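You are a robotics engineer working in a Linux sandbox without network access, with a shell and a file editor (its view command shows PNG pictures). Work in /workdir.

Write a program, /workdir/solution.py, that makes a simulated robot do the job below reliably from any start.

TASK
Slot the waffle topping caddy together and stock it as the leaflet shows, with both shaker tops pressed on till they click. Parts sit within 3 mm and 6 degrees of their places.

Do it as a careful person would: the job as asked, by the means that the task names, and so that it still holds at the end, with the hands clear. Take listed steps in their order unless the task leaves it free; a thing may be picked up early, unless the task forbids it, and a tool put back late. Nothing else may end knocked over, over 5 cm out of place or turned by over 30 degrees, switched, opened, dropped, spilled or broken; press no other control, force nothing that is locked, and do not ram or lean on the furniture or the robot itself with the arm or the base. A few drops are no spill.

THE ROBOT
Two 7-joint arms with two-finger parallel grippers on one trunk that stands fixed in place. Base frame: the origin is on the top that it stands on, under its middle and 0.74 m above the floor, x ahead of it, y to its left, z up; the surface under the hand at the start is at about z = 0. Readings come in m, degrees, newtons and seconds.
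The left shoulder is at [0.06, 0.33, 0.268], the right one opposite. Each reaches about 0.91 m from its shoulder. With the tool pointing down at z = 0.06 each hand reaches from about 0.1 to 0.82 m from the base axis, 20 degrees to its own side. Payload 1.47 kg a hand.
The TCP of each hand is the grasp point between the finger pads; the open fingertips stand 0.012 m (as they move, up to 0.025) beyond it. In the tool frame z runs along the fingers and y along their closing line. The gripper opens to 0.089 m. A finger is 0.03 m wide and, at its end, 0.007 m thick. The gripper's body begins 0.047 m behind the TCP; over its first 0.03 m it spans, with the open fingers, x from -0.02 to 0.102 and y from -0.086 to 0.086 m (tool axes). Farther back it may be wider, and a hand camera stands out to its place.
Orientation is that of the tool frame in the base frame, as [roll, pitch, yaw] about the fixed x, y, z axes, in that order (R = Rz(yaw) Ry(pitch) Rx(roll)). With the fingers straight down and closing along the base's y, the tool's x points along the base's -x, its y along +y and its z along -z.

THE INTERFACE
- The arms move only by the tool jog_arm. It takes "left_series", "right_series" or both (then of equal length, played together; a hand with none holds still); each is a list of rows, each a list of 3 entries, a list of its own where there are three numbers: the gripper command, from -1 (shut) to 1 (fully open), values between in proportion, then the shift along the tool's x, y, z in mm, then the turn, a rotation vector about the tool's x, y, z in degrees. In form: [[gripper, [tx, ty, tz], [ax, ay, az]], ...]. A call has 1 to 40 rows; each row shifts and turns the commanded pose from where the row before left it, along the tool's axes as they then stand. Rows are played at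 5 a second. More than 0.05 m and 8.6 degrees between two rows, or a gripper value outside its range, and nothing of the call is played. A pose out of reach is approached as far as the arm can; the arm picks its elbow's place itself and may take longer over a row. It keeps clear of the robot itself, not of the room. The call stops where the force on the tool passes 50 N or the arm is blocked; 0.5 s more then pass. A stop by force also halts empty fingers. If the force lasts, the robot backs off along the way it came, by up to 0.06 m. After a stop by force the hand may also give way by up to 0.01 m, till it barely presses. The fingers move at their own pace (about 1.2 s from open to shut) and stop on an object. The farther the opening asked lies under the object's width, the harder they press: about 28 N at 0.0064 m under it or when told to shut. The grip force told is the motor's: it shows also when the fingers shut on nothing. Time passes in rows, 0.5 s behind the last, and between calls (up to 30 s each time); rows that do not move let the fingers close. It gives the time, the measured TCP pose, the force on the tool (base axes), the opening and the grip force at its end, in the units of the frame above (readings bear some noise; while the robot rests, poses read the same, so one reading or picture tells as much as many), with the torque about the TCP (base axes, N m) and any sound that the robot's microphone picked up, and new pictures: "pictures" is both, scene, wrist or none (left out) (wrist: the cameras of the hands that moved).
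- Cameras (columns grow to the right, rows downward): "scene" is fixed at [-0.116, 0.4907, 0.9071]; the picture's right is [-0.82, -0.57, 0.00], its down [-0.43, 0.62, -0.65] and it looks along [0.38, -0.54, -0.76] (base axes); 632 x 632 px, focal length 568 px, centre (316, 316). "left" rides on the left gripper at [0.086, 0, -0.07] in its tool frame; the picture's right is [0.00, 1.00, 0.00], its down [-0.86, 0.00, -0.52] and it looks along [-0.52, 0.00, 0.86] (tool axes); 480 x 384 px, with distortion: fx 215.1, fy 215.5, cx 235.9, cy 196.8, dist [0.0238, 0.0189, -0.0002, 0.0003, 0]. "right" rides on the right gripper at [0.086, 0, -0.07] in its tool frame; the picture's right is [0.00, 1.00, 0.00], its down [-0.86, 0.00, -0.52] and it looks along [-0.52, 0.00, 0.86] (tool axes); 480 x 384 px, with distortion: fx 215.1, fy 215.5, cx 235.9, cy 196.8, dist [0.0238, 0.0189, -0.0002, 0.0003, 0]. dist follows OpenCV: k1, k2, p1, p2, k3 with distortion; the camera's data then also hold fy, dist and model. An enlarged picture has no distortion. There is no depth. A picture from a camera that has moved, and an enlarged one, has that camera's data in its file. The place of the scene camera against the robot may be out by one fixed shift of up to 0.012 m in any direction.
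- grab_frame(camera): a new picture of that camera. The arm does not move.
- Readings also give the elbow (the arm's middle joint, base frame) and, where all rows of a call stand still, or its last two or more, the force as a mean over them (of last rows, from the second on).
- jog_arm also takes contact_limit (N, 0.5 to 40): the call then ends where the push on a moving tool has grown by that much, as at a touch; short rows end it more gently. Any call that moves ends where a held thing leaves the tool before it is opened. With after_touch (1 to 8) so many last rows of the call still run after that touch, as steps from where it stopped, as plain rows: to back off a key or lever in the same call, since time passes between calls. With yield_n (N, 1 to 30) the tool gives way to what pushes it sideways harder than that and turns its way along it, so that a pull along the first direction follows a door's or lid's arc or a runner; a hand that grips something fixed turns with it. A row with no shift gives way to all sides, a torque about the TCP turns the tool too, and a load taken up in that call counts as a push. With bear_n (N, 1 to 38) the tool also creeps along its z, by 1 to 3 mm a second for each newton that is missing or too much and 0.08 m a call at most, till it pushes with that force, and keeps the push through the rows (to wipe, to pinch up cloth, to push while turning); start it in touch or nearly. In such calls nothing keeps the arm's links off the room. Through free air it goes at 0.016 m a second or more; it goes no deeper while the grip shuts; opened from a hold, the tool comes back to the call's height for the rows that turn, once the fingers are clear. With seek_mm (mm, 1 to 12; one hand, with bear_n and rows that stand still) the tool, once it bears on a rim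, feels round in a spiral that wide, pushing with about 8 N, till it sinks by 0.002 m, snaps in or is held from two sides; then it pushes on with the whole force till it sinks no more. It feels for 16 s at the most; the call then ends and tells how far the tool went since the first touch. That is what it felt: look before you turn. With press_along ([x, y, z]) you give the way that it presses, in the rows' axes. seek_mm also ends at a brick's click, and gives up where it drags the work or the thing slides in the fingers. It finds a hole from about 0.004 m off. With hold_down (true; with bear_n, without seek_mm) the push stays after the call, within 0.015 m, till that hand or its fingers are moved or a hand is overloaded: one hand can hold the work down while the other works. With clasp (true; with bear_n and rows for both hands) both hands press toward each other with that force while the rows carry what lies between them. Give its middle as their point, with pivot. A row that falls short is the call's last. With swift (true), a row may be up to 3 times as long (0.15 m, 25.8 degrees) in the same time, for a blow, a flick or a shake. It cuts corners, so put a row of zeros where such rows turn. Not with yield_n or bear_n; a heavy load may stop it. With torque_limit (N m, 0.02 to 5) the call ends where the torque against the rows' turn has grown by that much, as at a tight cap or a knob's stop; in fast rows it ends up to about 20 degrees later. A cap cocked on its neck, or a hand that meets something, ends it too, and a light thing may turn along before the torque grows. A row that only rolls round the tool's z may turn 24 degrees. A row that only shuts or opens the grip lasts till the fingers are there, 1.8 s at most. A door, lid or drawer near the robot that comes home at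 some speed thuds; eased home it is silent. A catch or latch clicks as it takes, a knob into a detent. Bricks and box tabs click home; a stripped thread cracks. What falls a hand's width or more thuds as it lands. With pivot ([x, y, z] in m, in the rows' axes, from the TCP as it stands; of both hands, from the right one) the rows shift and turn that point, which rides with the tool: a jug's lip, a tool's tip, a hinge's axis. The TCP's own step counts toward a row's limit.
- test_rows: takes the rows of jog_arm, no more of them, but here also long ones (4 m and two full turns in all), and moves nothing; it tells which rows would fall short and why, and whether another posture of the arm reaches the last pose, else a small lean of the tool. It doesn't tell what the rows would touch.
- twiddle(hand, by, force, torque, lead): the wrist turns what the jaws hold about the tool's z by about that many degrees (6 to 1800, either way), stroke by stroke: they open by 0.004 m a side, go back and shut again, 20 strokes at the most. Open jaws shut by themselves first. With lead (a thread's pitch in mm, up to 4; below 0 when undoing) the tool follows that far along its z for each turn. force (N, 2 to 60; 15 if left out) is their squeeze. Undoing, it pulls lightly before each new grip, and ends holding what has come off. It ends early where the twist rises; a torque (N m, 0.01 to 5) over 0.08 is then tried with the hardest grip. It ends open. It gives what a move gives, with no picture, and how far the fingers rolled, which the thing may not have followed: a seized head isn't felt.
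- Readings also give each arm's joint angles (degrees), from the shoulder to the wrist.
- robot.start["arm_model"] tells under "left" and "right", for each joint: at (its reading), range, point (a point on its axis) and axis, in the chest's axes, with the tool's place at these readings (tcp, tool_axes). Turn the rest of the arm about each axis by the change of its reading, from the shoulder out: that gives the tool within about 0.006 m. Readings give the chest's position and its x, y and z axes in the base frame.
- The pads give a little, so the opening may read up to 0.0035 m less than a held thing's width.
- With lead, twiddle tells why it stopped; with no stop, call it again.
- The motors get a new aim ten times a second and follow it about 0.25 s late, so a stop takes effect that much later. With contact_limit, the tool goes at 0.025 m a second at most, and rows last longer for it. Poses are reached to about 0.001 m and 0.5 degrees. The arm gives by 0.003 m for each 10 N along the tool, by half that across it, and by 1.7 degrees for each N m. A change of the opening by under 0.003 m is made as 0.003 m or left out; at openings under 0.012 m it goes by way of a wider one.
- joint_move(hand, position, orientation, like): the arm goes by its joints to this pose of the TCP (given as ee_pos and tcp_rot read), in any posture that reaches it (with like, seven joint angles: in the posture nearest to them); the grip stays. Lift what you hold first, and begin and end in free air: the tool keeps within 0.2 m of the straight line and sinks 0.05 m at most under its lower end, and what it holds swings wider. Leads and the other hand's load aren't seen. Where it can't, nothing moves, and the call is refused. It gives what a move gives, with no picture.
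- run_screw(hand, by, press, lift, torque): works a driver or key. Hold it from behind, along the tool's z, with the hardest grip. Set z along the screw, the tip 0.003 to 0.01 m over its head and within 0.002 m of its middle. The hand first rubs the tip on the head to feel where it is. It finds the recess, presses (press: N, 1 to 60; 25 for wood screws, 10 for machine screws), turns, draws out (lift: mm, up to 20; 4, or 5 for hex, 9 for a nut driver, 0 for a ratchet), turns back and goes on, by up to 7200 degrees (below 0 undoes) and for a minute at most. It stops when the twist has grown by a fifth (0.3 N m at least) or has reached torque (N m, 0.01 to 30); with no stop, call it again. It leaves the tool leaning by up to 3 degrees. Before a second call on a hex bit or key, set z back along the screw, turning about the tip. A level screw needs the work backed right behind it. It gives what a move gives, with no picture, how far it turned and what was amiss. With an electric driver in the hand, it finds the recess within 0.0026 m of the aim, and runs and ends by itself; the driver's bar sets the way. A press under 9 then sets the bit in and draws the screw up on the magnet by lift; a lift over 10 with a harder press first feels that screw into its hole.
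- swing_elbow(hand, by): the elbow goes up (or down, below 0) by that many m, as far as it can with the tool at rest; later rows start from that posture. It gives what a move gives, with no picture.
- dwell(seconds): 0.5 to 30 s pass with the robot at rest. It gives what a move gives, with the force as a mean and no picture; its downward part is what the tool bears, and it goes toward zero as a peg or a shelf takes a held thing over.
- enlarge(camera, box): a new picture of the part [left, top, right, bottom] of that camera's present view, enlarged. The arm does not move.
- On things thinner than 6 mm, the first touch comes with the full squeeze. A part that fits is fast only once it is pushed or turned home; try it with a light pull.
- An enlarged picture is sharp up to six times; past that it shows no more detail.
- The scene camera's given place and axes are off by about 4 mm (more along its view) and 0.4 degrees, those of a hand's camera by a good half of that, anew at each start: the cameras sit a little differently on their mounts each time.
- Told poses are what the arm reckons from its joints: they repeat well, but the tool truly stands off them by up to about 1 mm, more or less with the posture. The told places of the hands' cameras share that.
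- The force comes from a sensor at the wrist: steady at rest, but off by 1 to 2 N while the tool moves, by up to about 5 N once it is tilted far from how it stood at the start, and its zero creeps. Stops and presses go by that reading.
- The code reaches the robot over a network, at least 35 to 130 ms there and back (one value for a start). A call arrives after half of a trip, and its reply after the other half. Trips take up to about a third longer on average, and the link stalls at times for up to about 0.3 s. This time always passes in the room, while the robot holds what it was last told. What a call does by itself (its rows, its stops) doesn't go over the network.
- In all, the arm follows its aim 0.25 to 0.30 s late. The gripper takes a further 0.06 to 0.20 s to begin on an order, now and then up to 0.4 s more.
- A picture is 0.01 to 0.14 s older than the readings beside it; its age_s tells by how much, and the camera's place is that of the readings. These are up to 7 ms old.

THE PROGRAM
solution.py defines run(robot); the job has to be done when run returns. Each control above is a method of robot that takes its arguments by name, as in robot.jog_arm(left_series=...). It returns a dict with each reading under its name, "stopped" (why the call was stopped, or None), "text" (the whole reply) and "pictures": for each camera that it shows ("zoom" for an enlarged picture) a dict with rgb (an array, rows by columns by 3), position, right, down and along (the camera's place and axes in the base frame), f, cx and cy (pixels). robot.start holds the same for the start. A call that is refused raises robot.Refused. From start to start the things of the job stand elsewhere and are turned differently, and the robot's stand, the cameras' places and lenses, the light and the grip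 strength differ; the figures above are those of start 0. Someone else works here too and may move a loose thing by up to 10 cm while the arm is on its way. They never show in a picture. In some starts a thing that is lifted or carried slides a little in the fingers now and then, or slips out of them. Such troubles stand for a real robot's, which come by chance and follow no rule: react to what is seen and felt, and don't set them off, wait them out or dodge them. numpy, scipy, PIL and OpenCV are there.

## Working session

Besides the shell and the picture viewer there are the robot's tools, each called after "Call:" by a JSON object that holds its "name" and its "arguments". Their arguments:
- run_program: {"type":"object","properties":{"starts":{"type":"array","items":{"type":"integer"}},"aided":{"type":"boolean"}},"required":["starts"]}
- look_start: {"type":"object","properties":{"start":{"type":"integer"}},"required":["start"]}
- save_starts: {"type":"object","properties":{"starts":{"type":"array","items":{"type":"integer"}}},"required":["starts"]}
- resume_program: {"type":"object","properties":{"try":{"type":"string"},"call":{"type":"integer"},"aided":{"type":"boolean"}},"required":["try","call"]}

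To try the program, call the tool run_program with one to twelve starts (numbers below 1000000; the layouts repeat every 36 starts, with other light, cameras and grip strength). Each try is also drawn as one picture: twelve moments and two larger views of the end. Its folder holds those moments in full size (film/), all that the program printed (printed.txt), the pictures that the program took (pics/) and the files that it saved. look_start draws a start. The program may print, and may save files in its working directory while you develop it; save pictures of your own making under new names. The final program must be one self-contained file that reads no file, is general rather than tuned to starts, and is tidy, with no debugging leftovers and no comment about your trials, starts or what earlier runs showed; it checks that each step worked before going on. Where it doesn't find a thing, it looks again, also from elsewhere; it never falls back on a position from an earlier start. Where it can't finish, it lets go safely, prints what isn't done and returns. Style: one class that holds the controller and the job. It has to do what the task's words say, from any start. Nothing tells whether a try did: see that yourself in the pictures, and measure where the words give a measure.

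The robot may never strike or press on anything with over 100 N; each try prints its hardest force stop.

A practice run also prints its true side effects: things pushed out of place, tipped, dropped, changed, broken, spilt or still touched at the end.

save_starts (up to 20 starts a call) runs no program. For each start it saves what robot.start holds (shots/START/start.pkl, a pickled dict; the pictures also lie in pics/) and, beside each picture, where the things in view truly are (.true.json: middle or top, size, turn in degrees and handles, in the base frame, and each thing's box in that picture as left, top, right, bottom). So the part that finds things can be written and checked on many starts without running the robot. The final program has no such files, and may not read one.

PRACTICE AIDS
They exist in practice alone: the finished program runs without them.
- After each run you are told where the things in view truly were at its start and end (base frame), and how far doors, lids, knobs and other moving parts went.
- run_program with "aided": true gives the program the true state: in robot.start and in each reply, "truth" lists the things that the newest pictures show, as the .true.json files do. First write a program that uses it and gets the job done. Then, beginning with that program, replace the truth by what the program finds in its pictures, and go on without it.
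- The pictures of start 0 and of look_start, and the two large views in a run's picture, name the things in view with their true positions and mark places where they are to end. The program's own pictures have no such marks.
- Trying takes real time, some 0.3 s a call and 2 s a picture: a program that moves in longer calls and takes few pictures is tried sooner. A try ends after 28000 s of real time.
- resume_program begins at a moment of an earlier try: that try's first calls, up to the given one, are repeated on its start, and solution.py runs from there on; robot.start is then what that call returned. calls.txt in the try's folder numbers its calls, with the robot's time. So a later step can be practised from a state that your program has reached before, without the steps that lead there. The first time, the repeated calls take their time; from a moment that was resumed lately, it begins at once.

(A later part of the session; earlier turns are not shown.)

View /workdir/tmp/a.png

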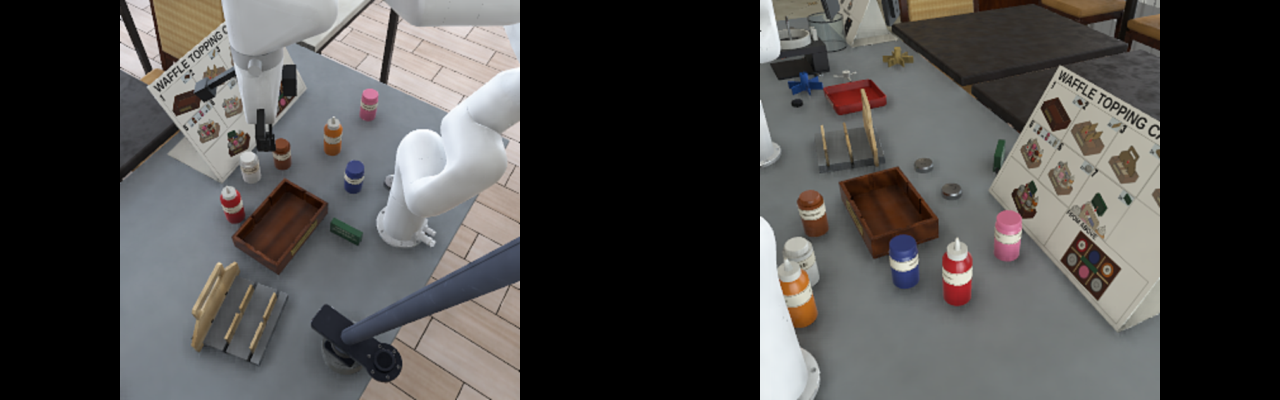

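```bash
cd /workdir && wc -l src/*.py && ls dev tmp | head -80 && cat src/00_head.py src/10_motion.py
```

```text
  303 src/00_head.py
  134 src/10_motion.py
  250 src/20_plan.py
  330 src/30_see.py
  328 src/40_find.py
  371 src/50_job.py
 1716 total
dev:
awk.py
build.py
cal.py
calls.py
col.py
cont.py
data.py
db.py
drops.py
ed.py
ev.py
hand.py
lay.py
layouts.pkl
mkl.py
mont.py
off.py
pc.py
rect.py
ring.py
rv.py
s.sh
sil.py
sm.py
sv.py
t1.py
t10.py
t11.py
t12.py
t13.py
t14.py
t15.py
t16.py
t17.py
t18.py
t19.py
t2.py
t3.py
t4.py
t5.py
t6.py
t7.py
t8.py
t9.py
tile.py
v1.py
v2.py
x1.py
x2.py
x3.py
x4.py
x5.py
x6.py
x7.py
x8.py
x9.py
x_aid.py
x_lay.py
x_lays.py
x_parts.py
x_rec.py

tmp:
a.png
b.png
built.py
e.py
known.pkl
lay.png
m0.png
m1.png
m2.png
m3.png
pc.png
q.py
src_ctx4
src_ctx5
src_ctx6
t19.pkl
"""Slots the waffle topping caddy together and stocks it as its leaflet shows.

Lengths are in mm, angles in degrees and poses are 4x4 matrices in the robot's base frame.
A thing's own frame lies in the middle of its foot, with x along its length and z up.
"""
from contextlib import suppress
from functools import lru_cache
from itertools import compress, product
from types import SimpleNamespace

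import cv2
import numpy as np
from scipy.optimize import least_squares
from scipy.sparse import csr_matrix
from scipy.sparse.csgraph import dijkstra
from scipy.spatial.transform import Rotation

HANDS = ("left", "right")
MIRROR = {"left": -1, "right": 1}
FULL_GAP, DRAG_GAP = 89.0, 22.0
FLIGHT_HEIGHT = 400.0
WRIST = (0, 0, -247)

# Room that a thing takes up, as upright prisms: x, y, half length, half width, rounding, height.
PRISMS = {
    "base": [(0, 62.5, 102.5, 4, 0, 48), (0, -62.5, 102.5, 4, 0, 48), (98.5, 0, 4, 66, 0, 48), (-98.5, 0, 4, 66, 0, 48)],
    "rest": [(0, 0, 80, 77, 0, 21)],
    "divider": [(0, 0, 62, 3, 0, 46)],
    "board": [(0, 0, 98, 4, 0, 58), (0, 0, 84, 4, 0, 72), (0, 0, 70, 4, 0, 86), (0, 0, 56, 4, 0, 134)],
    "sign": [(0, 0, 40, 8.5, 0, 44)],
    "bottle": [(0, 0, 0, 0, 24, 92), (0, 0, 0, 0, 16, 111), (0, 0, 0, 0, 6, 130)],
    "jar": [(0, 0, 0, 0, 24, 72), (0, 0, 0, 0, 22, 87)],
    "shaker": [(0, 0, 0, 0, 24, 74), (0, 0, 0, 0, 19, 86)],
    "top": [(0, 0, 0, 0, 23.3, 17)],
    "capped": [(0, 0, 0, 0, 24, 92)],
    "leaflet": [(0, 7.4 * i, 215, 102 - 7.4 * i, 0, 26.5 * (i + 1)) for i in range(10)],
    "post": [(-33, 0, 102, 30, 0, 80), (10, 0, 0, 0, 48, 80)],
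    "arm": [(0, 0, 0, 0, 63, 15), (0, 0, 0, 0, 48, 150)],
}
# How a thing is held: its width, the opening on the way to it, the fingertips' height over its foot.
GRIPS = {
    "divider": (6, 20, 30), "board": (8, 32, 113), "sign": (17, 41, 22),
    "bottle": (48, 68, 67), "jar": (48, 68, 53), "shaker": (48, 68, 56), "capped": (48, 68, 56), "top": (46.6, 66, 3),
}
# How a fallen thing is held: its width, the opening on the way to it, how far the fingertips pass the grip's middle,
# the tool's leans, and the grips, each as x and z of its middle and its turn against an upright grip.
SIDE_LEANS = (-45, -55, -65, -75, -85, -155, -165)
SIDE_GRIPS = {
    "divider": (57.3, 59.7, 0.5, [-83], [(33.35, 40, (0, 0, 90)), (-33.35, 40, (0, 0, 90))]),
    "board": (19, 31, 3.2, [0], [(0, 124.5, (90, 0, 0)), (0, 124.5, (-90, 0, 0))]),
    "sign": (80, 89, 2.5, [-70, -76], [(0, 26, (0, 0, 90))]),
    "bottle": (48, 60, 8, SIDE_LEANS, [(0, z, (0, 0, 0)) for z in (48, 68)]),
    "top": (46.6, 60, 8, [107], [(0, -2, (0, 0, 0))]),
    **dict.fromkeys(("jar", "shaker", "capped"), (48, 60, 8, SIDE_LEANS, [(0, z, (0, 0, 0)) for z in (24, 40, 56)])),
}
# How far over its seat the foot of a part is when it can first touch the caddy.
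ENTRY = {"divider": 40, "board": 46, "sign": 14, "bottle": 46, "jar": 46, "shaker": 46, "capped": 46, "top": 11}
ROUND = ("bottle", "jar", "shaker", "capped", "top")
# Where the foot of a part is tried, one after the other, when it doesn't go in.
TAPS = [(0, 0), (0, 0), (0.8, 0), (-0.8, 0), (0, 0.7), (0, -0.7), (0.8, 0.8), (-0.8, -0.8), (0.8, -0.8), (-0.8, 0.8),
        (1.6, 0), (-1.6, 0), (0, 1.4), (0, -1.4)]
# The survey of the table: bearing and distance from the shoulder, and the tool's lean.
SURVEY = {
    "left": [(20, 360, -14), (-15, 450, -20), (-45, 360, -14), (-75, 300, -5)],
    "right": [(78, 300, -5), (50, 360, -14), (30, 450, -20), (0, 330, -8), (-15, 450, -20), (-50, 450, -20), (-90, 360, -14), (-140, 330, -8)],
}
# From where a place is viewed all round, in a frame whose x points away from the shoulder.
VIEWPOINTS = [(-40, 170), (130, 110), (0, 0), (130, -110), (-40, -170)]

# Hue, its tolerance and the least and most saturation of each colour, in log chroma.
COLOURS = {
    "brown": (-35, 17, 0.33, 9), "wood": (-58, 22, 0.17, 0.58), "green": (-145, 35, 0.18, 9), "blue": (101, 25, 0.25, 9),
    "pink": (20, 13, 0.3, 9), "red": (0, 10, 0.6, 9), "orange": (-55, 11, 0.6, 9),
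}
# Half outlines: of the plates, after their thickness, as x and z, and of the round things as radius and z.
PLATES = {
    "base": (133.7, [(102.85, 0), (102.85, 48)]),
    "divider": (6.0, [(62, 0), (62, 46), (6.2, 46), (4.7, 43.7), (4.7, 23)]),
    "board": (8.0, [(28.8, 0), (28.8, 23), (36.2, 23), (36.2, 0), (98, 0), (98, 48), (56, 90), (56, 128), (50, 134),
                    (0, 134), (0, 115), (39, 115), (39, 93)]),
    "sign": (17.0, [(40, 0), (40, 44)]),
    "leaflet": (1.0, [(210, 0), (210, 304)]),
}
PROFILES = {
    "shaker": [(24, 0), (24, 74), (18.8, 74), (18.8, 84), (17.8, 86)],
    "capped": [(24, 0), (24, 74), (23.3, 75), (23.3, 88.5), (20.5, 92)],
    "jar": [(24, 0), (24, 71), (22, 73), (22, 85), (20.7, 87)],
    "bottle": [(24, 0), (24, 86), (15.8, 98), (15.8, 111)],
    "top": [(19.4, 14), (19.4, 0), (23.3, 0), (23.3, 13.5), (20.5, 17)],
}
# The heights between which a thing is white or bears white letters.
WHITE_BANDS = {"bottle": [(55, 79), (97, 130)], "jar": [(46, 66)], "shaker": [(48, 68)], "capped": [(48, 68)], "sign": [(33, 40)]}
HOLE_RING = 9.1
# The share of its edges or holes that has to be found for a thing to count as seen.
GOOD_FIT = {"base": 0.5, "divider": 0.5, "board": 0.42, "sign": 0.3, **dict.fromkeys(ROUND, 0.3), "shaker": 0.35}
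# How well edges and colours from all round have to fit for a search to end at once, and for it to succeed at all.
SURE_FIT, FAIR_FIT = 0.26, 0.14
# Level layers by which things are found from afar, given as their prisms are.
PATTERNS = {
    "base": PRISMS["base"] + [(0, 0, 95, 59, 0, 8)],
    "board": [(0, 0, 96, 4, 0, 48), (0, 0, 56, 4, 0, 92), (0, 0, 52, 4, 0, 133)],
    "divider": [(0, 0, 62, 3, 0, 26), (0, 0, 62, 3, 0, 46)],
    "sign": [(0, 0, 40, 8.5, 0, 4), (0, 0, 40, 8.5, 0, 42)],
    "bottle": [(0, 0, 0, 0, 24, 5), (0, 0, 0, 0, 24, 85), (0, 0, 0, 0, 15, 110)],
    "jar": [(0, 0, 0, 0, 24, 5), (0, 0, 0, 0, 22, 85)],
    "shaker": [(0, 0, 0, 0, 24, 5), (0, 0, 0, 0, 19, 84)],
    "capped": [(0, 0, 0, 0, 24, 5), (0, 0, 0, 0, 24, 72)],
    "top": [(0, 0, 0, 0, 22, 12)],
    "leaflet": [(0, 0, 210, 96.5, 0, 0)],
}
MAP_STEP, WAY_STEP = 4.0, 10.0
WORK_AREA = ((-150, -1000), (820, 720))

# The caddy in the frame of its base, whose y points from the labelled front to the back.
FLOOR, RIM, REST_FLOOR = 8.0, 48.0, 5.0
INNER_X, INNER_Y = 94.8, 58.8
GROOVE_X, CELL_X, CELL_Y = 32.5, 65.0, 31.3
TOP_SEAT, SIGN_SEAT = 75.0, 120.0
# The stock, the back row first: kind, colour, column and row. A row's middle goes in while there is room beside it.
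STOCK = {
    "blueberry jar": ("jar", "blue", 0, 1), "strawberry bottle": ("bottle", "red", -1, 1), "caramel bottle": ("bottle", "orange", 1, 1),
    "sprinkles jar": ("jar", "pink", 0, -1), "sugar shaker": ("shaker", "white", -1, -1), "cinnamon shaker": ("shaker", "brown", 1, -1),
}
TOPS = {"first shaker top": "sugar shaker", "second shaker top": "cinnamon shaker"}
DIVIDERS = {"first divider": -1, "second divider": 1}
STEPS = [*DIVIDERS, "board", *STOCK, *TOPS, "sign"]


def frame(x=0.0, y=0.0, z=0.0, yaw=0.0):
    """The upright pose at a place."""
    pose = turn(0, 0, yaw)
    pose[:3, 3] = x, y, z
    return pose


def turn(*vector):
    """The pose that only turns, by a rotation vector."""
    pose = np.eye(4)
    pose[:3, :3] = Rotation.from_rotvec(vector, degrees=True).as_matrix()
    return pose


def pointing_down(lean):
    """The tool's attitude with its x ahead and its body leaning towards its camera."""
    return turn(180, 0, 0) @ turn(0, -lean, 0)


def shifted(pose, x=0.0, y=0.0, z=0.0):
    """The pose moved along the base's axes."""
    return frame(x, y, z) @ pose


def at_height(pose, z):
    return shifted(pose, z=z - pose[2, 3])


def carried(pose, points):
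    """Points of a frame, given in the frame that its pose is given in."""
    return np.asarray(points, float) @ pose[:3, :3].T + pose[:3, 3]


def rotation_vector(pose):
    return Rotation.from_matrix(pose[:3, :3]).as_rotvec(degrees=True)


def bearing(vector):
    return np.degrees(np.arctan2(vector[1], vector[0]))


def wrapped(angle, period=360):
    return (angle + period / 2) % period - period / 2


def box_points(x, y, z, spacing):
    """A lattice that fills a box, given by its ranges."""
    axes = [np.linspace(a, b, int(abs(b - a) / spacing) + 2) for a, b in (x, y, z)]
    return np.stack(np.meshgrid(*axes), -1).reshape(-1, 3)


def map_places(shape, area):
    """The points of the table for which the cells of a map stand."""
    return np.dstack([*np.indices(shape)[::-1] * MAP_STEP + np.reshape(area[0], (2, 1, 1)), np.zeros(shape)])


def tip_reach(gap):
    """How far the fingertips stand beyond the TCP: they swing on links."""
    return 12 + np.sqrt(55 ** 2 - (gap / 2 - 9) ** 2) - 42


def ramp(value, zero, one):
    return np.clip((value - zero) / (one - zero), 0, 1)


def nudge(change):
    """The pose for a small shift and turn, given as six numbers."""
    return frame(*change[:3]) @ turn(*change[3:])


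def apart(one, other):
    """The level distance between two poses."""
    return norm(one[:2, 3] - other[:2, 3])


def slant(pose):
    """The angle between a pose's z and straight up."""
    return np.degrees(np.arccos(np.clip(pose[2, 2], -1, 1)))


def fallen(pose):
    return slant(pose) > 10


def tilt_of(pose):
    """What is left of a tool pose without its place and the bearing of its x."""
    return turn(*rotation_vector(frame(yaw=-bearing(pose[:, 0])) @ pose))


def tilt_between(start, end, part):
    return tilt_of(start) @ turn(*part * rotation_vector(inverse(tilt_of(start)) @ tilt_of(end)))


def cheapest_path(costs, start, end):
    """The cells along the cheapest path through a stack of cost maps, whose last map adjoins the first."""
    costs[:, [0, -1]] = costs[:, :, [0, -1]] = 1e6
    index = np.arange(costs.size).reshape(costs.shape)
    steps = [(1, 0, 0), (0, 1, 0), (0, 0, 1), (0, 1, 1), (0, 1, -1)]
    weights = np.ravel([(costs + np.roll(costs, step, (0, 1, 2))) * norm(np.multiply(step, (3, 1, 1))) for step in steps])
    links = np.tile(index.ravel(), len(steps)), np.ravel([np.roll(index, step, (0, 1, 2)) for step in steps])
    first, last = np.ravel_multi_index(np.transpose([start, end]), costs.shape, mode="wrap")
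    _, onward = dijkstra(csr_matrix((weights, links)), directed=False, indices=last, return_predecessors=True)
    path = [first]
    while path[-1] != last:
        path.append(onward[path[-1]])
    return np.transpose(np.unravel_index(path, costs.shape))


def subdivided(way, stride):
    """The poses of a way with more between them, so that no step is longer than stride or turns by over a fifth of it."""
    poses = way[:1]
    for one, other in zip(way, way[1:]):
        shift, spin = other[:3, 3] - one[:3, 3], rotation_vector(inverse(one) @ other)
        count = int(max(norm(shift), 5 * norm(spin)) / stride) + 1
        poses += [shifted(one, *shift * part / count) @ turn(*spin * part / count) for part in range(1, count + 1)]
    return poses


def height_of(kind):
    return PRISMS[kind][-1][-1]


def middle_of(kind, pose):
    return carried(pose, (0, 0, height_of(kind) / 2))


def posed(thing, pose):
    """A stand-in for a thing at another pose."""
    return SimpleNamespace(**{**vars(thing), "pose": pose})


def levelled(kind, pose):
    """A thing's pose turned about its middle until it stands or lies level."""
    up = max([*pose[:3, :3].T, *-pose[:3, :3].T], key=lambda axis: axis[2])
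    pivot = frame(*middle_of(kind, pose), bearing(up))
    return pivot @ turn(0, -np.degrees(np.arccos(min(up[2], 1))), 0) @ inverse(pivot) @ pose


inverse = np.linalg.inv
norm = np.linalg.norm


class CaddyJob:
    """Controls both arms and does the job with them."""

    def __init__(self, robot):
        self.robot = robot
        self.reading = robot.start
        chest = np.array(robot.start["chest position"])
        self.shoulder = {hand: 1000 * (chest + robot.start["arm_model"][hand]["point"][0]) for hand in HANDS}
        self.aim = {hand: self.tool(hand) for hand in HANDS}
        self.opening = {hand: FULL_GAP for hand in HANDS}
        self.load = {hand: None for hand in HANDS}
        self.mount = {hand: inverse(self.tool(hand)) @ self.camera_pose(robot.start["pictures"][hand]) for hand in HANDS}
        self.mount_error = {hand: np.eye(4) for hand in HANDS}
        self.table_colour = {}
        self.calibrated = []
        self.hand = HANDS[0]
        self.bare_table = None
        self.rest_play = 40.0
        self.things = {}
        self.add("post", "post", frame())
        for hand in HANDS:
            self.add(hand + " arm", "arm", frame(*self.shoulder[hand][:2]), "white")

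    def add(self, name, kind, pose, colour=None):
        self.things[name] = SimpleNamespace(name=name, kind=kind, pose=pose, colour=colour, placed=False, lost=False, tried=[])
        return self.things[name]

    def note(self, thing, pose):
        """Keeps a thing's new pose; the base takes along what has been put into it."""
        for part in self.things.values():
            if part.placed and thing.kind == "base":
                part.pose = pose @ inverse(thing.pose) @ part.pose
        thing.pose = pose

    # ------------------------------------------------------------------ moving

    def tool(self, hand):
        """The pose of the TCP as last read."""
        pose = frame(*1000 * np.array(self.reading[hand + "_ee_pos"]))
        pose[:3, :3] = Rotation.from_euler("xyz", self.reading[hand + "_tcp_rot"], degrees=True).as_matrix()
        return pose

    def gap(self, hand):
        return 1000 * self.reading[hand + "_finger_gap"]

    def rows(self, hand, way, stride):
        """Rows that lead from the hand's aim through the poses of a way, none longer than stride."""
        grip = float(np.clip(2 * self.opening[hand] / FULL_GAP - 1, -1, 1))
        poses = subdivided([self.aim[hand], *way], stride)
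        steps = [inverse(one) @ other for one, other in zip(poses, poses[1:])]
        return [[grip, step[:3, 3].tolist(), rotation_vector(step).tolist()] for step in steps]

    def move(self, hand, way, stride=40.0, **options):
        """Moves through the poses of a way and tells whether the move ran to its end."""
        before = self.tool(hand)
        rows = self.rows(hand, way, stride)
        for first in range(0, len(rows), 40):
            self.reading = self.robot.jog_arm(**{hand + "_series": rows[first:first + 40]}, pictures="none", **options)
            if self.reading["stopped"]:
                break
        # Rows add to the pose last commanded, which isn't told: it is reckoned, and drawn towards the readings.
        error = inverse(way[-1]) @ self.tool(hand)
        shift, spin = error[:3, 3], rotation_vector(error)
        if self.reading["stopped"] or norm(shift) > 2.5 or norm(spin) > 1.2:
            self.aim[hand] = self.tool(hand)
        else:
            self.aim[hand] = way[-1] @ frame(*shift / 3) @ turn(*spin / 3)
        thing = self.load[hand]
        if thing:
            thing.pose = self.tool(hand) @ inverse(before) @ thing.pose
            if "left the tool" in (self.reading["stopped"] or "") or self.gap(hand) < thing.held.width - 4.5:
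                thing.lost, self.load[hand] = True, None
                raise RuntimeError(f"the {thing.name} slipped out of the {hand} hand")
        return not self.reading["stopped"]

    def go(self, hand, way, stride=40.0):
        """Moves through free air and makes sure of the arrival."""
        for _ in range(3):
            if not self.move(hand, way + way[-1:], stride):
                raise RuntimeError(f"the {hand} arm was stopped ({self.reading['stopped']})")
            way = way[-1:]
            error = inverse(way[0]) @ self.tool(hand)
            if norm(error[:3, 3]) < 2 and norm(rotation_vector(error)) < 0.8:
                return
        if norm(error[:3, 3]) > 8:
            raise RuntimeError(f"the {hand} arm fell short")

    def settle(self, hand, pose, point, tolerance=0.3):
        """Brings a point of the tool frame exactly over its place, always from the same side as the joints stick."""
        aim = pose
        for _ in range(5):
            self.go(hand, [shifted(aim, 2.5, 2.5, 6), shifted(aim, z=4), aim], 8)
            error = inverse(self.tool(hand)) @ pose
            miss = carried(pose, point) - carried(self.tool(hand), point)
            spin = rotation_vector(error)
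            if norm(miss[:2]) < tolerance and abs(spin[2]) < tolerance:
                return
            aim = shifted(self.aim[hand], *miss) @ frame(*point) @ turn(*spin) @ frame(*-point)

    def lower(self, hand, depth, stride, limit):
        """Goes straight down until it touches with that force, and tells whether it met nothing."""
        return self.move(hand, [shifted(self.aim[hand], z=-depth)], stride, contact_limit=limit)

    def lift(self, hand, height, stride=10.0):
        self.go(hand, [shifted(self.aim[hand], z=height)], stride)

    def set_fingers(self, hand, opening):
        self.opening[hand] = opening
        self.move(hand, [self.aim[hand]])

    def reaches(self, hand, way):
        """Whether the arm can follow a way from where it stands."""
        try:
            reply = self.robot.test_rows(**{hand + "_series": self.rows(hand, way[:-1:len(way) // 36 + 1] + way[-1:], 1000)})
        except self.robot.Refused:
            return False
        return "every row is in reach" in reply["text"]

    def polar(self, hand, pose):
        """Bearing and distance of a tool pose from the shoulder, and the tool's yaw against that bearing."""
        offset = pose[:2, 3] - self.shoulder[hand][:2]
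        return bearing(offset), norm(offset), wrapped(bearing(pose[:, 0]) - bearing(offset))

    def around_shoulder(self, hand, azimuth, radius, height, twist=0.0):
        x, y, _ = self.shoulder[hand]
        return frame(x, y, height, azimuth) @ frame(radius, 0, 0, twist)

    def arc(self, hand, start, end):
        """A way between two poses that swings round the shoulder and keeps the wrist within its range."""
        first, last = (np.r_[self.polar(hand, pose), pose[2, 3]] for pose in (start, end))
        count = int(np.max(np.abs(last - first) / (15, 150, 45, 300))) + 1
        way = []
        for part in np.arange(1, count) / count:
            azimuth, radius, twist, height = first + part * (last - first)
            way.append(self.around_shoulder(hand, azimuth, radius, height, twist) @ tilt_between(start, end, part))
        return way + [end]

    def fly(self, hand, pose):
        """Takes a hand to a pose high over the table, an empty one with the elbow up over the line to it."""
        if self.aim[hand][2, 3] < FLIGHT_HEIGHT - 80:
            rise = self.eased(at_height(self.aim[hand], max(self.aim[hand][2, 3], 230)))
            self.move(hand, [at_height(self.aim[hand], rise[2, 3]), rise, at_height(rise, FLIGHT_HEIGHT - 40)])
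        azimuth, _, twist = self.polar(hand, pose)
        like = [MIRROR[hand] * azimuth, -20, 0, 115, 0, 75, -MIRROR[hand] * np.clip(twist, -170, 170)]
        angles = Rotation.from_matrix(pose[:3, :3]).as_euler("xyz", degrees=True)
        if not self.load[hand]:
            with suppress(self.robot.Refused):
                self.reading = self.robot.joint_move(hand=hand, position=(pose[:3, 3] / 1000).tolist(),
                                                     orientation=angles.tolist(), like=[float(a) for a in like])
                self.aim[hand] = self.tool(hand)
                return not self.reading["stopped"]
        way = self.arc(hand, self.aim[hand], pose) + [pose]
        return self.reaches(hand, way) and self.move(hand, way)

    def park(self, hand):
        """Swings an arm out to its own side, away from the work."""
        pose = self.around_shoulder(hand, -115 * MIRROR[hand], 450, 420) @ pointing_down(0)
        if apart(pose, self.tool(hand)) > 20:
            self.fly(hand, pose)

    def use(self, hand):
        """Makes room for an arm."""
        self.park(HANDS[1 - HANDS.index(hand)])
        self.hand = hand

    def wait(self, seconds):
        self.reading = self.robot.dwell(seconds=seconds)
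```

```bash
cd /workdir && cat src/20_plan.py
```

```text
    # ---------------------------------------------------------------- planning

    @staticmethod
    def gripper_parts(gap):
        """Points that fill the fingers, their knuckles and the gripper's housing, in the tool frame."""
        tip, inner, elbow = tip_reach(gap), gap / 2, 53 + 0.39 * gap
        finger = np.vstack([box_points((-15, 15), (inner, inner + 7), (tip - 38, tip), 9),
                            box_points((-8.5, 8.5), (inner + 7, inner + 13), (tip - 38, tip - 9), 9)])
        knuckle = np.vstack([box_points((-7, 7), (50, elbow), (-52, -41), 9),
                             *(np.linspace((x, inner + 13, tip - 38), (x, elbow, -41), 7) for x in (-8, 8))])
        return [finger, knuckle, finger * (1, -1, 1), knuckle * (1, -1, 1), box_points((-20, 28), (-50, 50), (-77, -46), 16)]

    def hand_points(self, gap):
        """Points that fill the gripper, its camera and the wrist, in the tool frame."""
        rim = np.radians(np.arange(0, 360, 20))
        wrist = [np.c_[45 * np.cos(rim), 45 * np.sin(rim), np.full(len(rim), z)] for z in range(-80, -300, -26)]
        return np.vstack([*self.gripper_parts(gap), box_points((28, 102), (-25, 25), (-95, -50), 16), *wrist])

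    @staticmethod
    @lru_cache
    def body_points(kind):
        """Points over the underside of a thing and the tops of its prisms, in its own frame."""
        layers = []
        for _, _, length, width, rounding, height in [(*PRISMS[kind][0][:5], 0), *PRISMS[kind]]:
            points = box_points((-length - rounding, length + rounding), (-width - rounding, width + rounding), (0, 0), 14)
            layers.append(points / (np.maximum(norm(points, axis=1, keepdims=True) / rounding, 1) if rounding else 1) + (0, 0, height))
        return np.vstack(layers)

    def prisms(self, without=(), near=None):
        """The prisms of the things that stand about: x, y, cos, sin, half length, half width, rounding, top."""
        table = []
        for thing in self.things.values():
            if thing.name not in without and not thing.lost and (near is None or norm(thing.pose[:2, 3] - near[0][:2]) < near[1]):
                pose, shapes = thing.pose, PRISMS[thing.kind]
                if fallen(pose):
                    points = carried(pose, self.body_points(thing.kind))
                    middle, size, yaw = cv2.minAreaRect(points[:, :2].astype(np.float32))
                    pose, shapes = frame(*middle, 0, yaw), [(0, 0, size[0] / 2, size[1] / 2, 0, points[:, 2].max())]
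                yaw = np.radians(bearing(pose[:, 0]))
                for x, y, length, width, rounding, height in shapes:
                    x, y, top = carried(pose, (x, y, height))
                    table.append((x, y, np.cos(yaw), np.sin(yaw), length, width, rounding, top))
        return np.reshape(table, (-1, 8))

    @staticmethod
    def separation(points, prisms):
        """For each point and prism, how far the point lies beside the prism and how far above it."""
        x, y, cos, sin, length, width, rounding, top = prisms.T
        dx, dy = points[:, :1] - x, points[:, 1:2] - y
        along, across = np.abs(cos * dx + sin * dy) - length, np.abs(cos * dy - sin * dx) - width
        beside = np.hypot(np.maximum(along, 0), np.maximum(across, 0)) + np.minimum(np.maximum(along, across), 0)
        return beside - rounding, points[:, 2:] - top

    def relief(self, spots, prisms, far, near):
        """The height of the prisms at spots of the table, which fades between two distances from them."""
        beside, above = self.separation(spots, prisms)
        return np.max(-above * ramp(beside, far, near), 1, initial=0)

    def clearance(self, points, prisms):
        beside, above = self.separation(points, prisms)
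        return np.min(np.maximum(beside, above))

    def columns(self):
        """The upright parts of the robot, each with the distance that a hand has to keep from its axis."""
        return [(self.shoulder[hand][:2], 80) for hand in HANDS] + [(np.zeros(2), 45)]

    def column_room(self, points):
        return np.min([norm(points[:, :2] - axis, axis=1) - margin for axis, margin in self.columns()], 0)

    def table_room(self, points):
        """How far points lie from the table's edges and from things that have no part in the job."""
        cells = np.rint((points[:, :2] - WORK_AREA[0]) / MAP_STEP).astype(int)
        columns, rows = np.clip(cells, 0, np.array(self.bare_table.shape[::-1]) - 1).T
        return self.bare_table[rows, columns]

    def eased(self, pose):
        """A tool pose moved out from the robot's columns to the nearest place where the hand can turn freely."""
        shifts = np.mgrid[0:201:10, -200:201:10].reshape(2, -1).T
        free = self.column_room(pose[:2, 3] + shifts) > 140
        return shifted(pose, *shifts[np.argmin(norm(shifts, axis=1) + 1000 * ~free)])

    def heights_needed(self, poses, points, prisms, margin):
        """How high each of some tool poses has to be for points of the tool frame to clear the table by a margin and all prisms by two."""
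        heights = []
        for pose in poses:
            swept = carried(at_height(pose, 0), points)
            beside, above = self.separation(swept, prisms)
            heights.append(margin - np.min(above[beside < margin] - margin, initial=swept[:, 2].min()))
        return np.array(heights)

    def route(self, hand, start, end, points, prisms):
        """A way from one pose to another that rises as far as points of the tool frame need to pass over all prisms."""
        def across(first, last):
            if apart(first, last) < 40 and norm(rotation_vector(inverse(first) @ last)) < 10:
                return [first, last]
            return [first, self.eased(first), *self.arc(hand, self.eased(first), self.eased(last)), last]

        level = across(at_height(start, 0), at_height(end, 0))
        safe = self.heights_needed(subdivided(level, 20), points, prisms, 18 if len(level) > 2 else 2).max()
        if min(slant(start), slant(end)) < 140:
            safe = max(safe, 260)
        return across(*(at_height(pose, max(safe, pose[2, 3])) for pose in (start, end))) + [end]

    def harm_map(self, hand, end, places, yaws):
        """For each yaw of the tool and each place, the harm that it would do if the load fell there."""
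        thing, spots, shape = self.load[hand], places.reshape(-1, 3), places.shape[:2]
        prisms = self.prisms((thing.name,))
        relief = self.relief(spots, prisms, 26, 6) + 1000 * (self.column_room(spots) < 15) + 120 * (self.table_room(spots) == 0)
        room = np.minimum(self.separation(spots, prisms)[0].min(1), self.table_room(spots) - 30)
        offset = (spots - self.shoulder[hand])[:, :2]
        harm = (1 if thing.kind in ROUND else 8) + 12 * ramp(room, 60, 24) + 20 * ramp(np.abs(norm(offset, axis=1) - 440), 250, 320)
        harms = []
        for yaw in yaws:
            swept = self.envelope(hand) @ (frame(yaw=yaw) @ tilt_of(end))[:3, :3].T
            swept = swept[np.argsort(swept[:, 2])]
            cells, lowest = np.unique(np.rint(swept[:, :2] / WAY_STEP).astype(int), axis=0, return_index=True)
            fall = np.max([np.roll(relief.reshape(shape), -cell, (0, 1)) - z for cell, z in zip(cells, swept[lowest, 2] - swept[0, 2])], 0)
            harms.append(fall / 8 + (harm + 300 * ramp(np.abs(wrapped(yaw - bearing(offset.T))), 150, 175)).reshape(shape))
        return np.array(harms)

    def low_way(self, hand, end):
        """A way that keeps a load low and over bare table, where a fall does least harm."""
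        start = self.aim[hand]
        ends = np.array([(bearing(pose[:, 0]) % 360, *pose[:2, 3]) for pose in (start, end)])
        low, high, step = np.r_[0, ends.min(0)[1:] - 260], ends.max(0) + 260, (15, WAY_STEP, WAY_STEP)
        places = np.moveaxis(np.mgrid[low[1]:high[1]:WAY_STEP, low[2]:high[2]:WAY_STEP, 0:1], 0, -1)[:, :, 0]
        cells = cheapest_path(self.harm_map(hand, end, places, range(0, 360, 15)), *np.rint((ends - low) / step).astype(int))
        track = np.vstack([ends[0], ends[0], low + cells[1:-1] * step, ends[1], ends[1]])
        track[:, 0] = np.unwrap(track[:, 0], period=360)
        for _ in range(4):
            track[1:-1] = (track[:-2] + 2 * track[1:-1] + track[2:]) / 4
        poses = [frame(x, y, 0, yaw) @ tilt_between(start, end, index / (len(track) - 1)) for index, (yaw, x, y) in enumerate(track)]
        needed = self.heights_needed(poses, self.envelope(hand), self.prisms((self.load[hand].name,)), 12)
        steps = np.abs(np.arange(len(poses)) - np.arange(len(poses))[:, None])
        way = [at_height(pose, z) for pose, z in zip(poses, np.max(needed - 16 * np.maximum(steps - 2, 0), 1))]
        return [way[0], *way[:-1:2], way[-1], end]

    def carry(self, hand, pose):
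        """Takes a load to a pose, and makes sure that it hasn't slid in the fingers before it passes over anything."""
        way = apart(pose, self.aim[hand]) > 40 and min(slant(pose), slant(self.aim[hand])) > 140 and self.low_way(hand, pose)
        if not way or not self.reaches(hand, way):
            return self.go(hand, self.way_to(hand, pose), 35)
        thing = self.load[hand]
        body, prisms = carried(inverse(self.tool(hand)) @ thing.pose, self.body_points(thing.kind)), self.prisms((thing.name,))
        over = [self.separation(carried(step, body), prisms)[0].min() < 4 for step in way]
        stops = [index for index in range(3, len(way)) if over[index] and not over[index - 1]]
        for first, last in zip([0, *stops], [*stops, None]):
            if first and norm((self.measure_grasp(hand) - thing.held.grasp)[:3, 3]) > 11:
                raise RuntimeError(f"the {thing.name} has slid in the {hand} hand")
            self.go(hand, way[first:last], 35)

    def envelope(self, hand):
        """The points of a hand and of what it holds, in the tool frame."""
        thing = self.load[hand]
        if thing:
            return self.loaded_points(thing.kind, inverse(thing.pose) @ self.tool(hand), thing.held.width)
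        return self.hand_points(self.opening[hand])

    def loaded_points(self, kind, grasp, width):
        return np.vstack([self.hand_points(width), carried(inverse(grasp), self.body_points(kind))])

    def way_to(self, hand, pose):
        held = (self.load[hand].name,) if self.load[hand] else ()
        return self.route(hand, self.aim[hand], pose, self.envelope(hand), self.prisms(held))

    def strain(self, hand, pose):
        """A cost for how near a tool pose lies to the limits of the arm."""
        wrist = carried(pose, WRIST) - self.shoulder[hand]
        stretch = np.hypot(norm(wrist[:2]) - 76, wrist[2])
        _, radius, twist = self.polar(hand, pose)
        camera = norm(carried(pose, (102, 0, -70))[:2] - self.shoulder[hand][:2])
        outward = pose[:2, 2] @ wrist[:2] / norm(wrist[:2])
        forearm = self.shoulder[hand][2] + wrist[2] + 100 * min(outward, 0)
        if not 100 < stretch < 655 or camera < 85 or outward > 0.55 or forearm < 62:
            return np.inf
        excess = [(170 - stretch) / 20, (stretch - 560) / 30, (abs(twist) - 125) / 25, (170 - camera) / 40]
        return np.sum(np.maximum(excess, 0) ** 2) + abs(twist) / 400 + radius / 1000

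    def in_caddy(self, pose):
        return np.all(np.abs(carried(inverse(self.things["base"].pose), pose[:3, 3])[:2]) < (100, 64))

    def opening_for(self, thing):
        width, opening, _ = GRIPS[thing.kind]
        if self.crowded_by_board(thing) is not None:
            return width + 9
        return width + 6 if thing.kind in ROUND and self.in_caddy(thing.pose) else opening

    def grasps(self, thing):
        """The ways to hold a thing: the tool's pose in its frame, its width there and the opening on the way to it."""
        width, _, tips = GRIPS[thing.kind]
        for lean in (0, 10, 20, 30, -10, -20):
            corner = 12 * abs(np.sin(np.radians(lean))) * (thing.kind in ROUND)
            yield frame(z=tips + corner) @ pointing_down(lean) @ frame(z=-tip_reach(width)), width, self.opening_for(thing)
        if fallen(thing.pose):
            width, opening, depth, leans, grips = SIDE_GRIPS[thing.kind]
            for lean, (x, z, spin) in product(leans, grips):
                yield frame(x, 0, z) @ turn(*spin) @ pointing_down(lean) @ frame(z=depth - tip_reach(width)), width, opening

    def options(self, thing, goals, hands):
        """Ways to take a thing and to set it at one of its goals, the best first."""
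        beside_board = ("board",) if self.crowded_by_board(thing) is not None else ()
        prisms = self.prisms(without=(thing.name, *beside_board))
        spins = range(0, 360, 15) if thing.kind in ROUND else (0, 180)

        def crowding(pose, hand_points, least):
            points = carried(pose, hand_points)
            room = min(self.clearance(points, prisms), points[:, 2].min() + 1 + fallen(thing.pose))
            free = self.column_room(points).min()
            if room <= least or free <= 0 or slant(pose) < 140 and self.clearance(carried(pose, [WRIST]), prisms) < 100:
                return np.inf
            return 40 / (room - least + 1) + 20 / (free + 5)

        found = []
        for index, (grasp, width, opening) in enumerate(self.grasps(thing)):
            open_hand, shut_hand = self.hand_points(opening), self.hand_points(width + 5)
            if fallen(thing.pose):
                open_hand = np.vstack([open_hand, open_hand - (0, 0, self.hover_height(thing))])
            picks = [(spin, thing.pose @ frame(yaw=spin) @ grasp) for spin in spins]
            picks = [(spin, pick) for spin, pick in picks if slant(pick) > (100 if thing.kind == "top" else 125)]
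            tight = [crowding(goal @ grasp, shut_hand, -1) / 4 for goal in goals if picks]
            ends = [(hand, goal, crowded + self.strain(hand, goal @ grasp)) for hand in hands for goal, crowded in zip(goals, tight)]
            for spin, pick in picks:
                cost = crowding(pick, open_hand, -3 if self.in_caddy(thing.pose) else 1) + (180 - slant(pick)) / (3 if beside_board else 6)
                starts = {hand: cost + self.strain(hand, pick) + 0.4 * (hand != self.hand) + thing.tried.count((hand, index)) ** 3 for hand in hands}
                found += [SimpleNamespace(cost=starts[hand] + end, hand=hand, spin=spin, index=index, grasp=grasp, width=width, opening=opening, goal=goal)
                          for hand, goal, end in ends if np.isfinite(starts[hand] + end)]
        return sorted(found, key=lambda option: option.cost)

    def free_spots(self, thing):
        """Poses on the bare table near the caddy in which a thing has room round it.

        A thing that is upside down can't be stood up in one go: a container comes to lie, a top is left to tip onto its rim.
        """
        spots = map_places(self.bare_table.shape, WORK_AREA)[::5, ::5].reshape(-1, 3)
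        attitude = frame()
        if slant(thing.pose) > 135:
            attitude = frame(z=45) @ turn(0, -55, 0) if thing.kind == "top" else frame(-height_of(thing.kind) / 2, 0, 24) @ turn(0, 90, 0)
        prisms, found = self.prisms((thing.name,)), []
        from_base, from_thing = (norm(spots - pose[:3, 3], axis=1) for pose in (self.things["base"].pose, thing.pose))
        for yaw in range(0, 360, 30):
            along = [spots + frame(yaw=yaw)[:3, 0] * PRISMS[thing.kind][0][2] * part for part in np.linspace(-1, 1, 5)]
            room = np.min([np.minimum(self.separation(places, prisms)[0].min(1), self.table_room(places)) for places in along], 0)
            cost = from_base + from_thing / 2 + 5 * np.maximum(100 - room, 0) + 3 * np.maximum(190 - self.column_room(spots), 0)
            cost[(room < 45) | (from_base < 150)] = np.inf
            for _ in range(8):
                if np.isfinite(cost.min()):
                    found.append(frame(*spots[cost.argmin()], yaw) @ attitude)
                    cost[norm(spots - spots[cost.argmin()], axis=1) < 100] = np.inf
        return found
```

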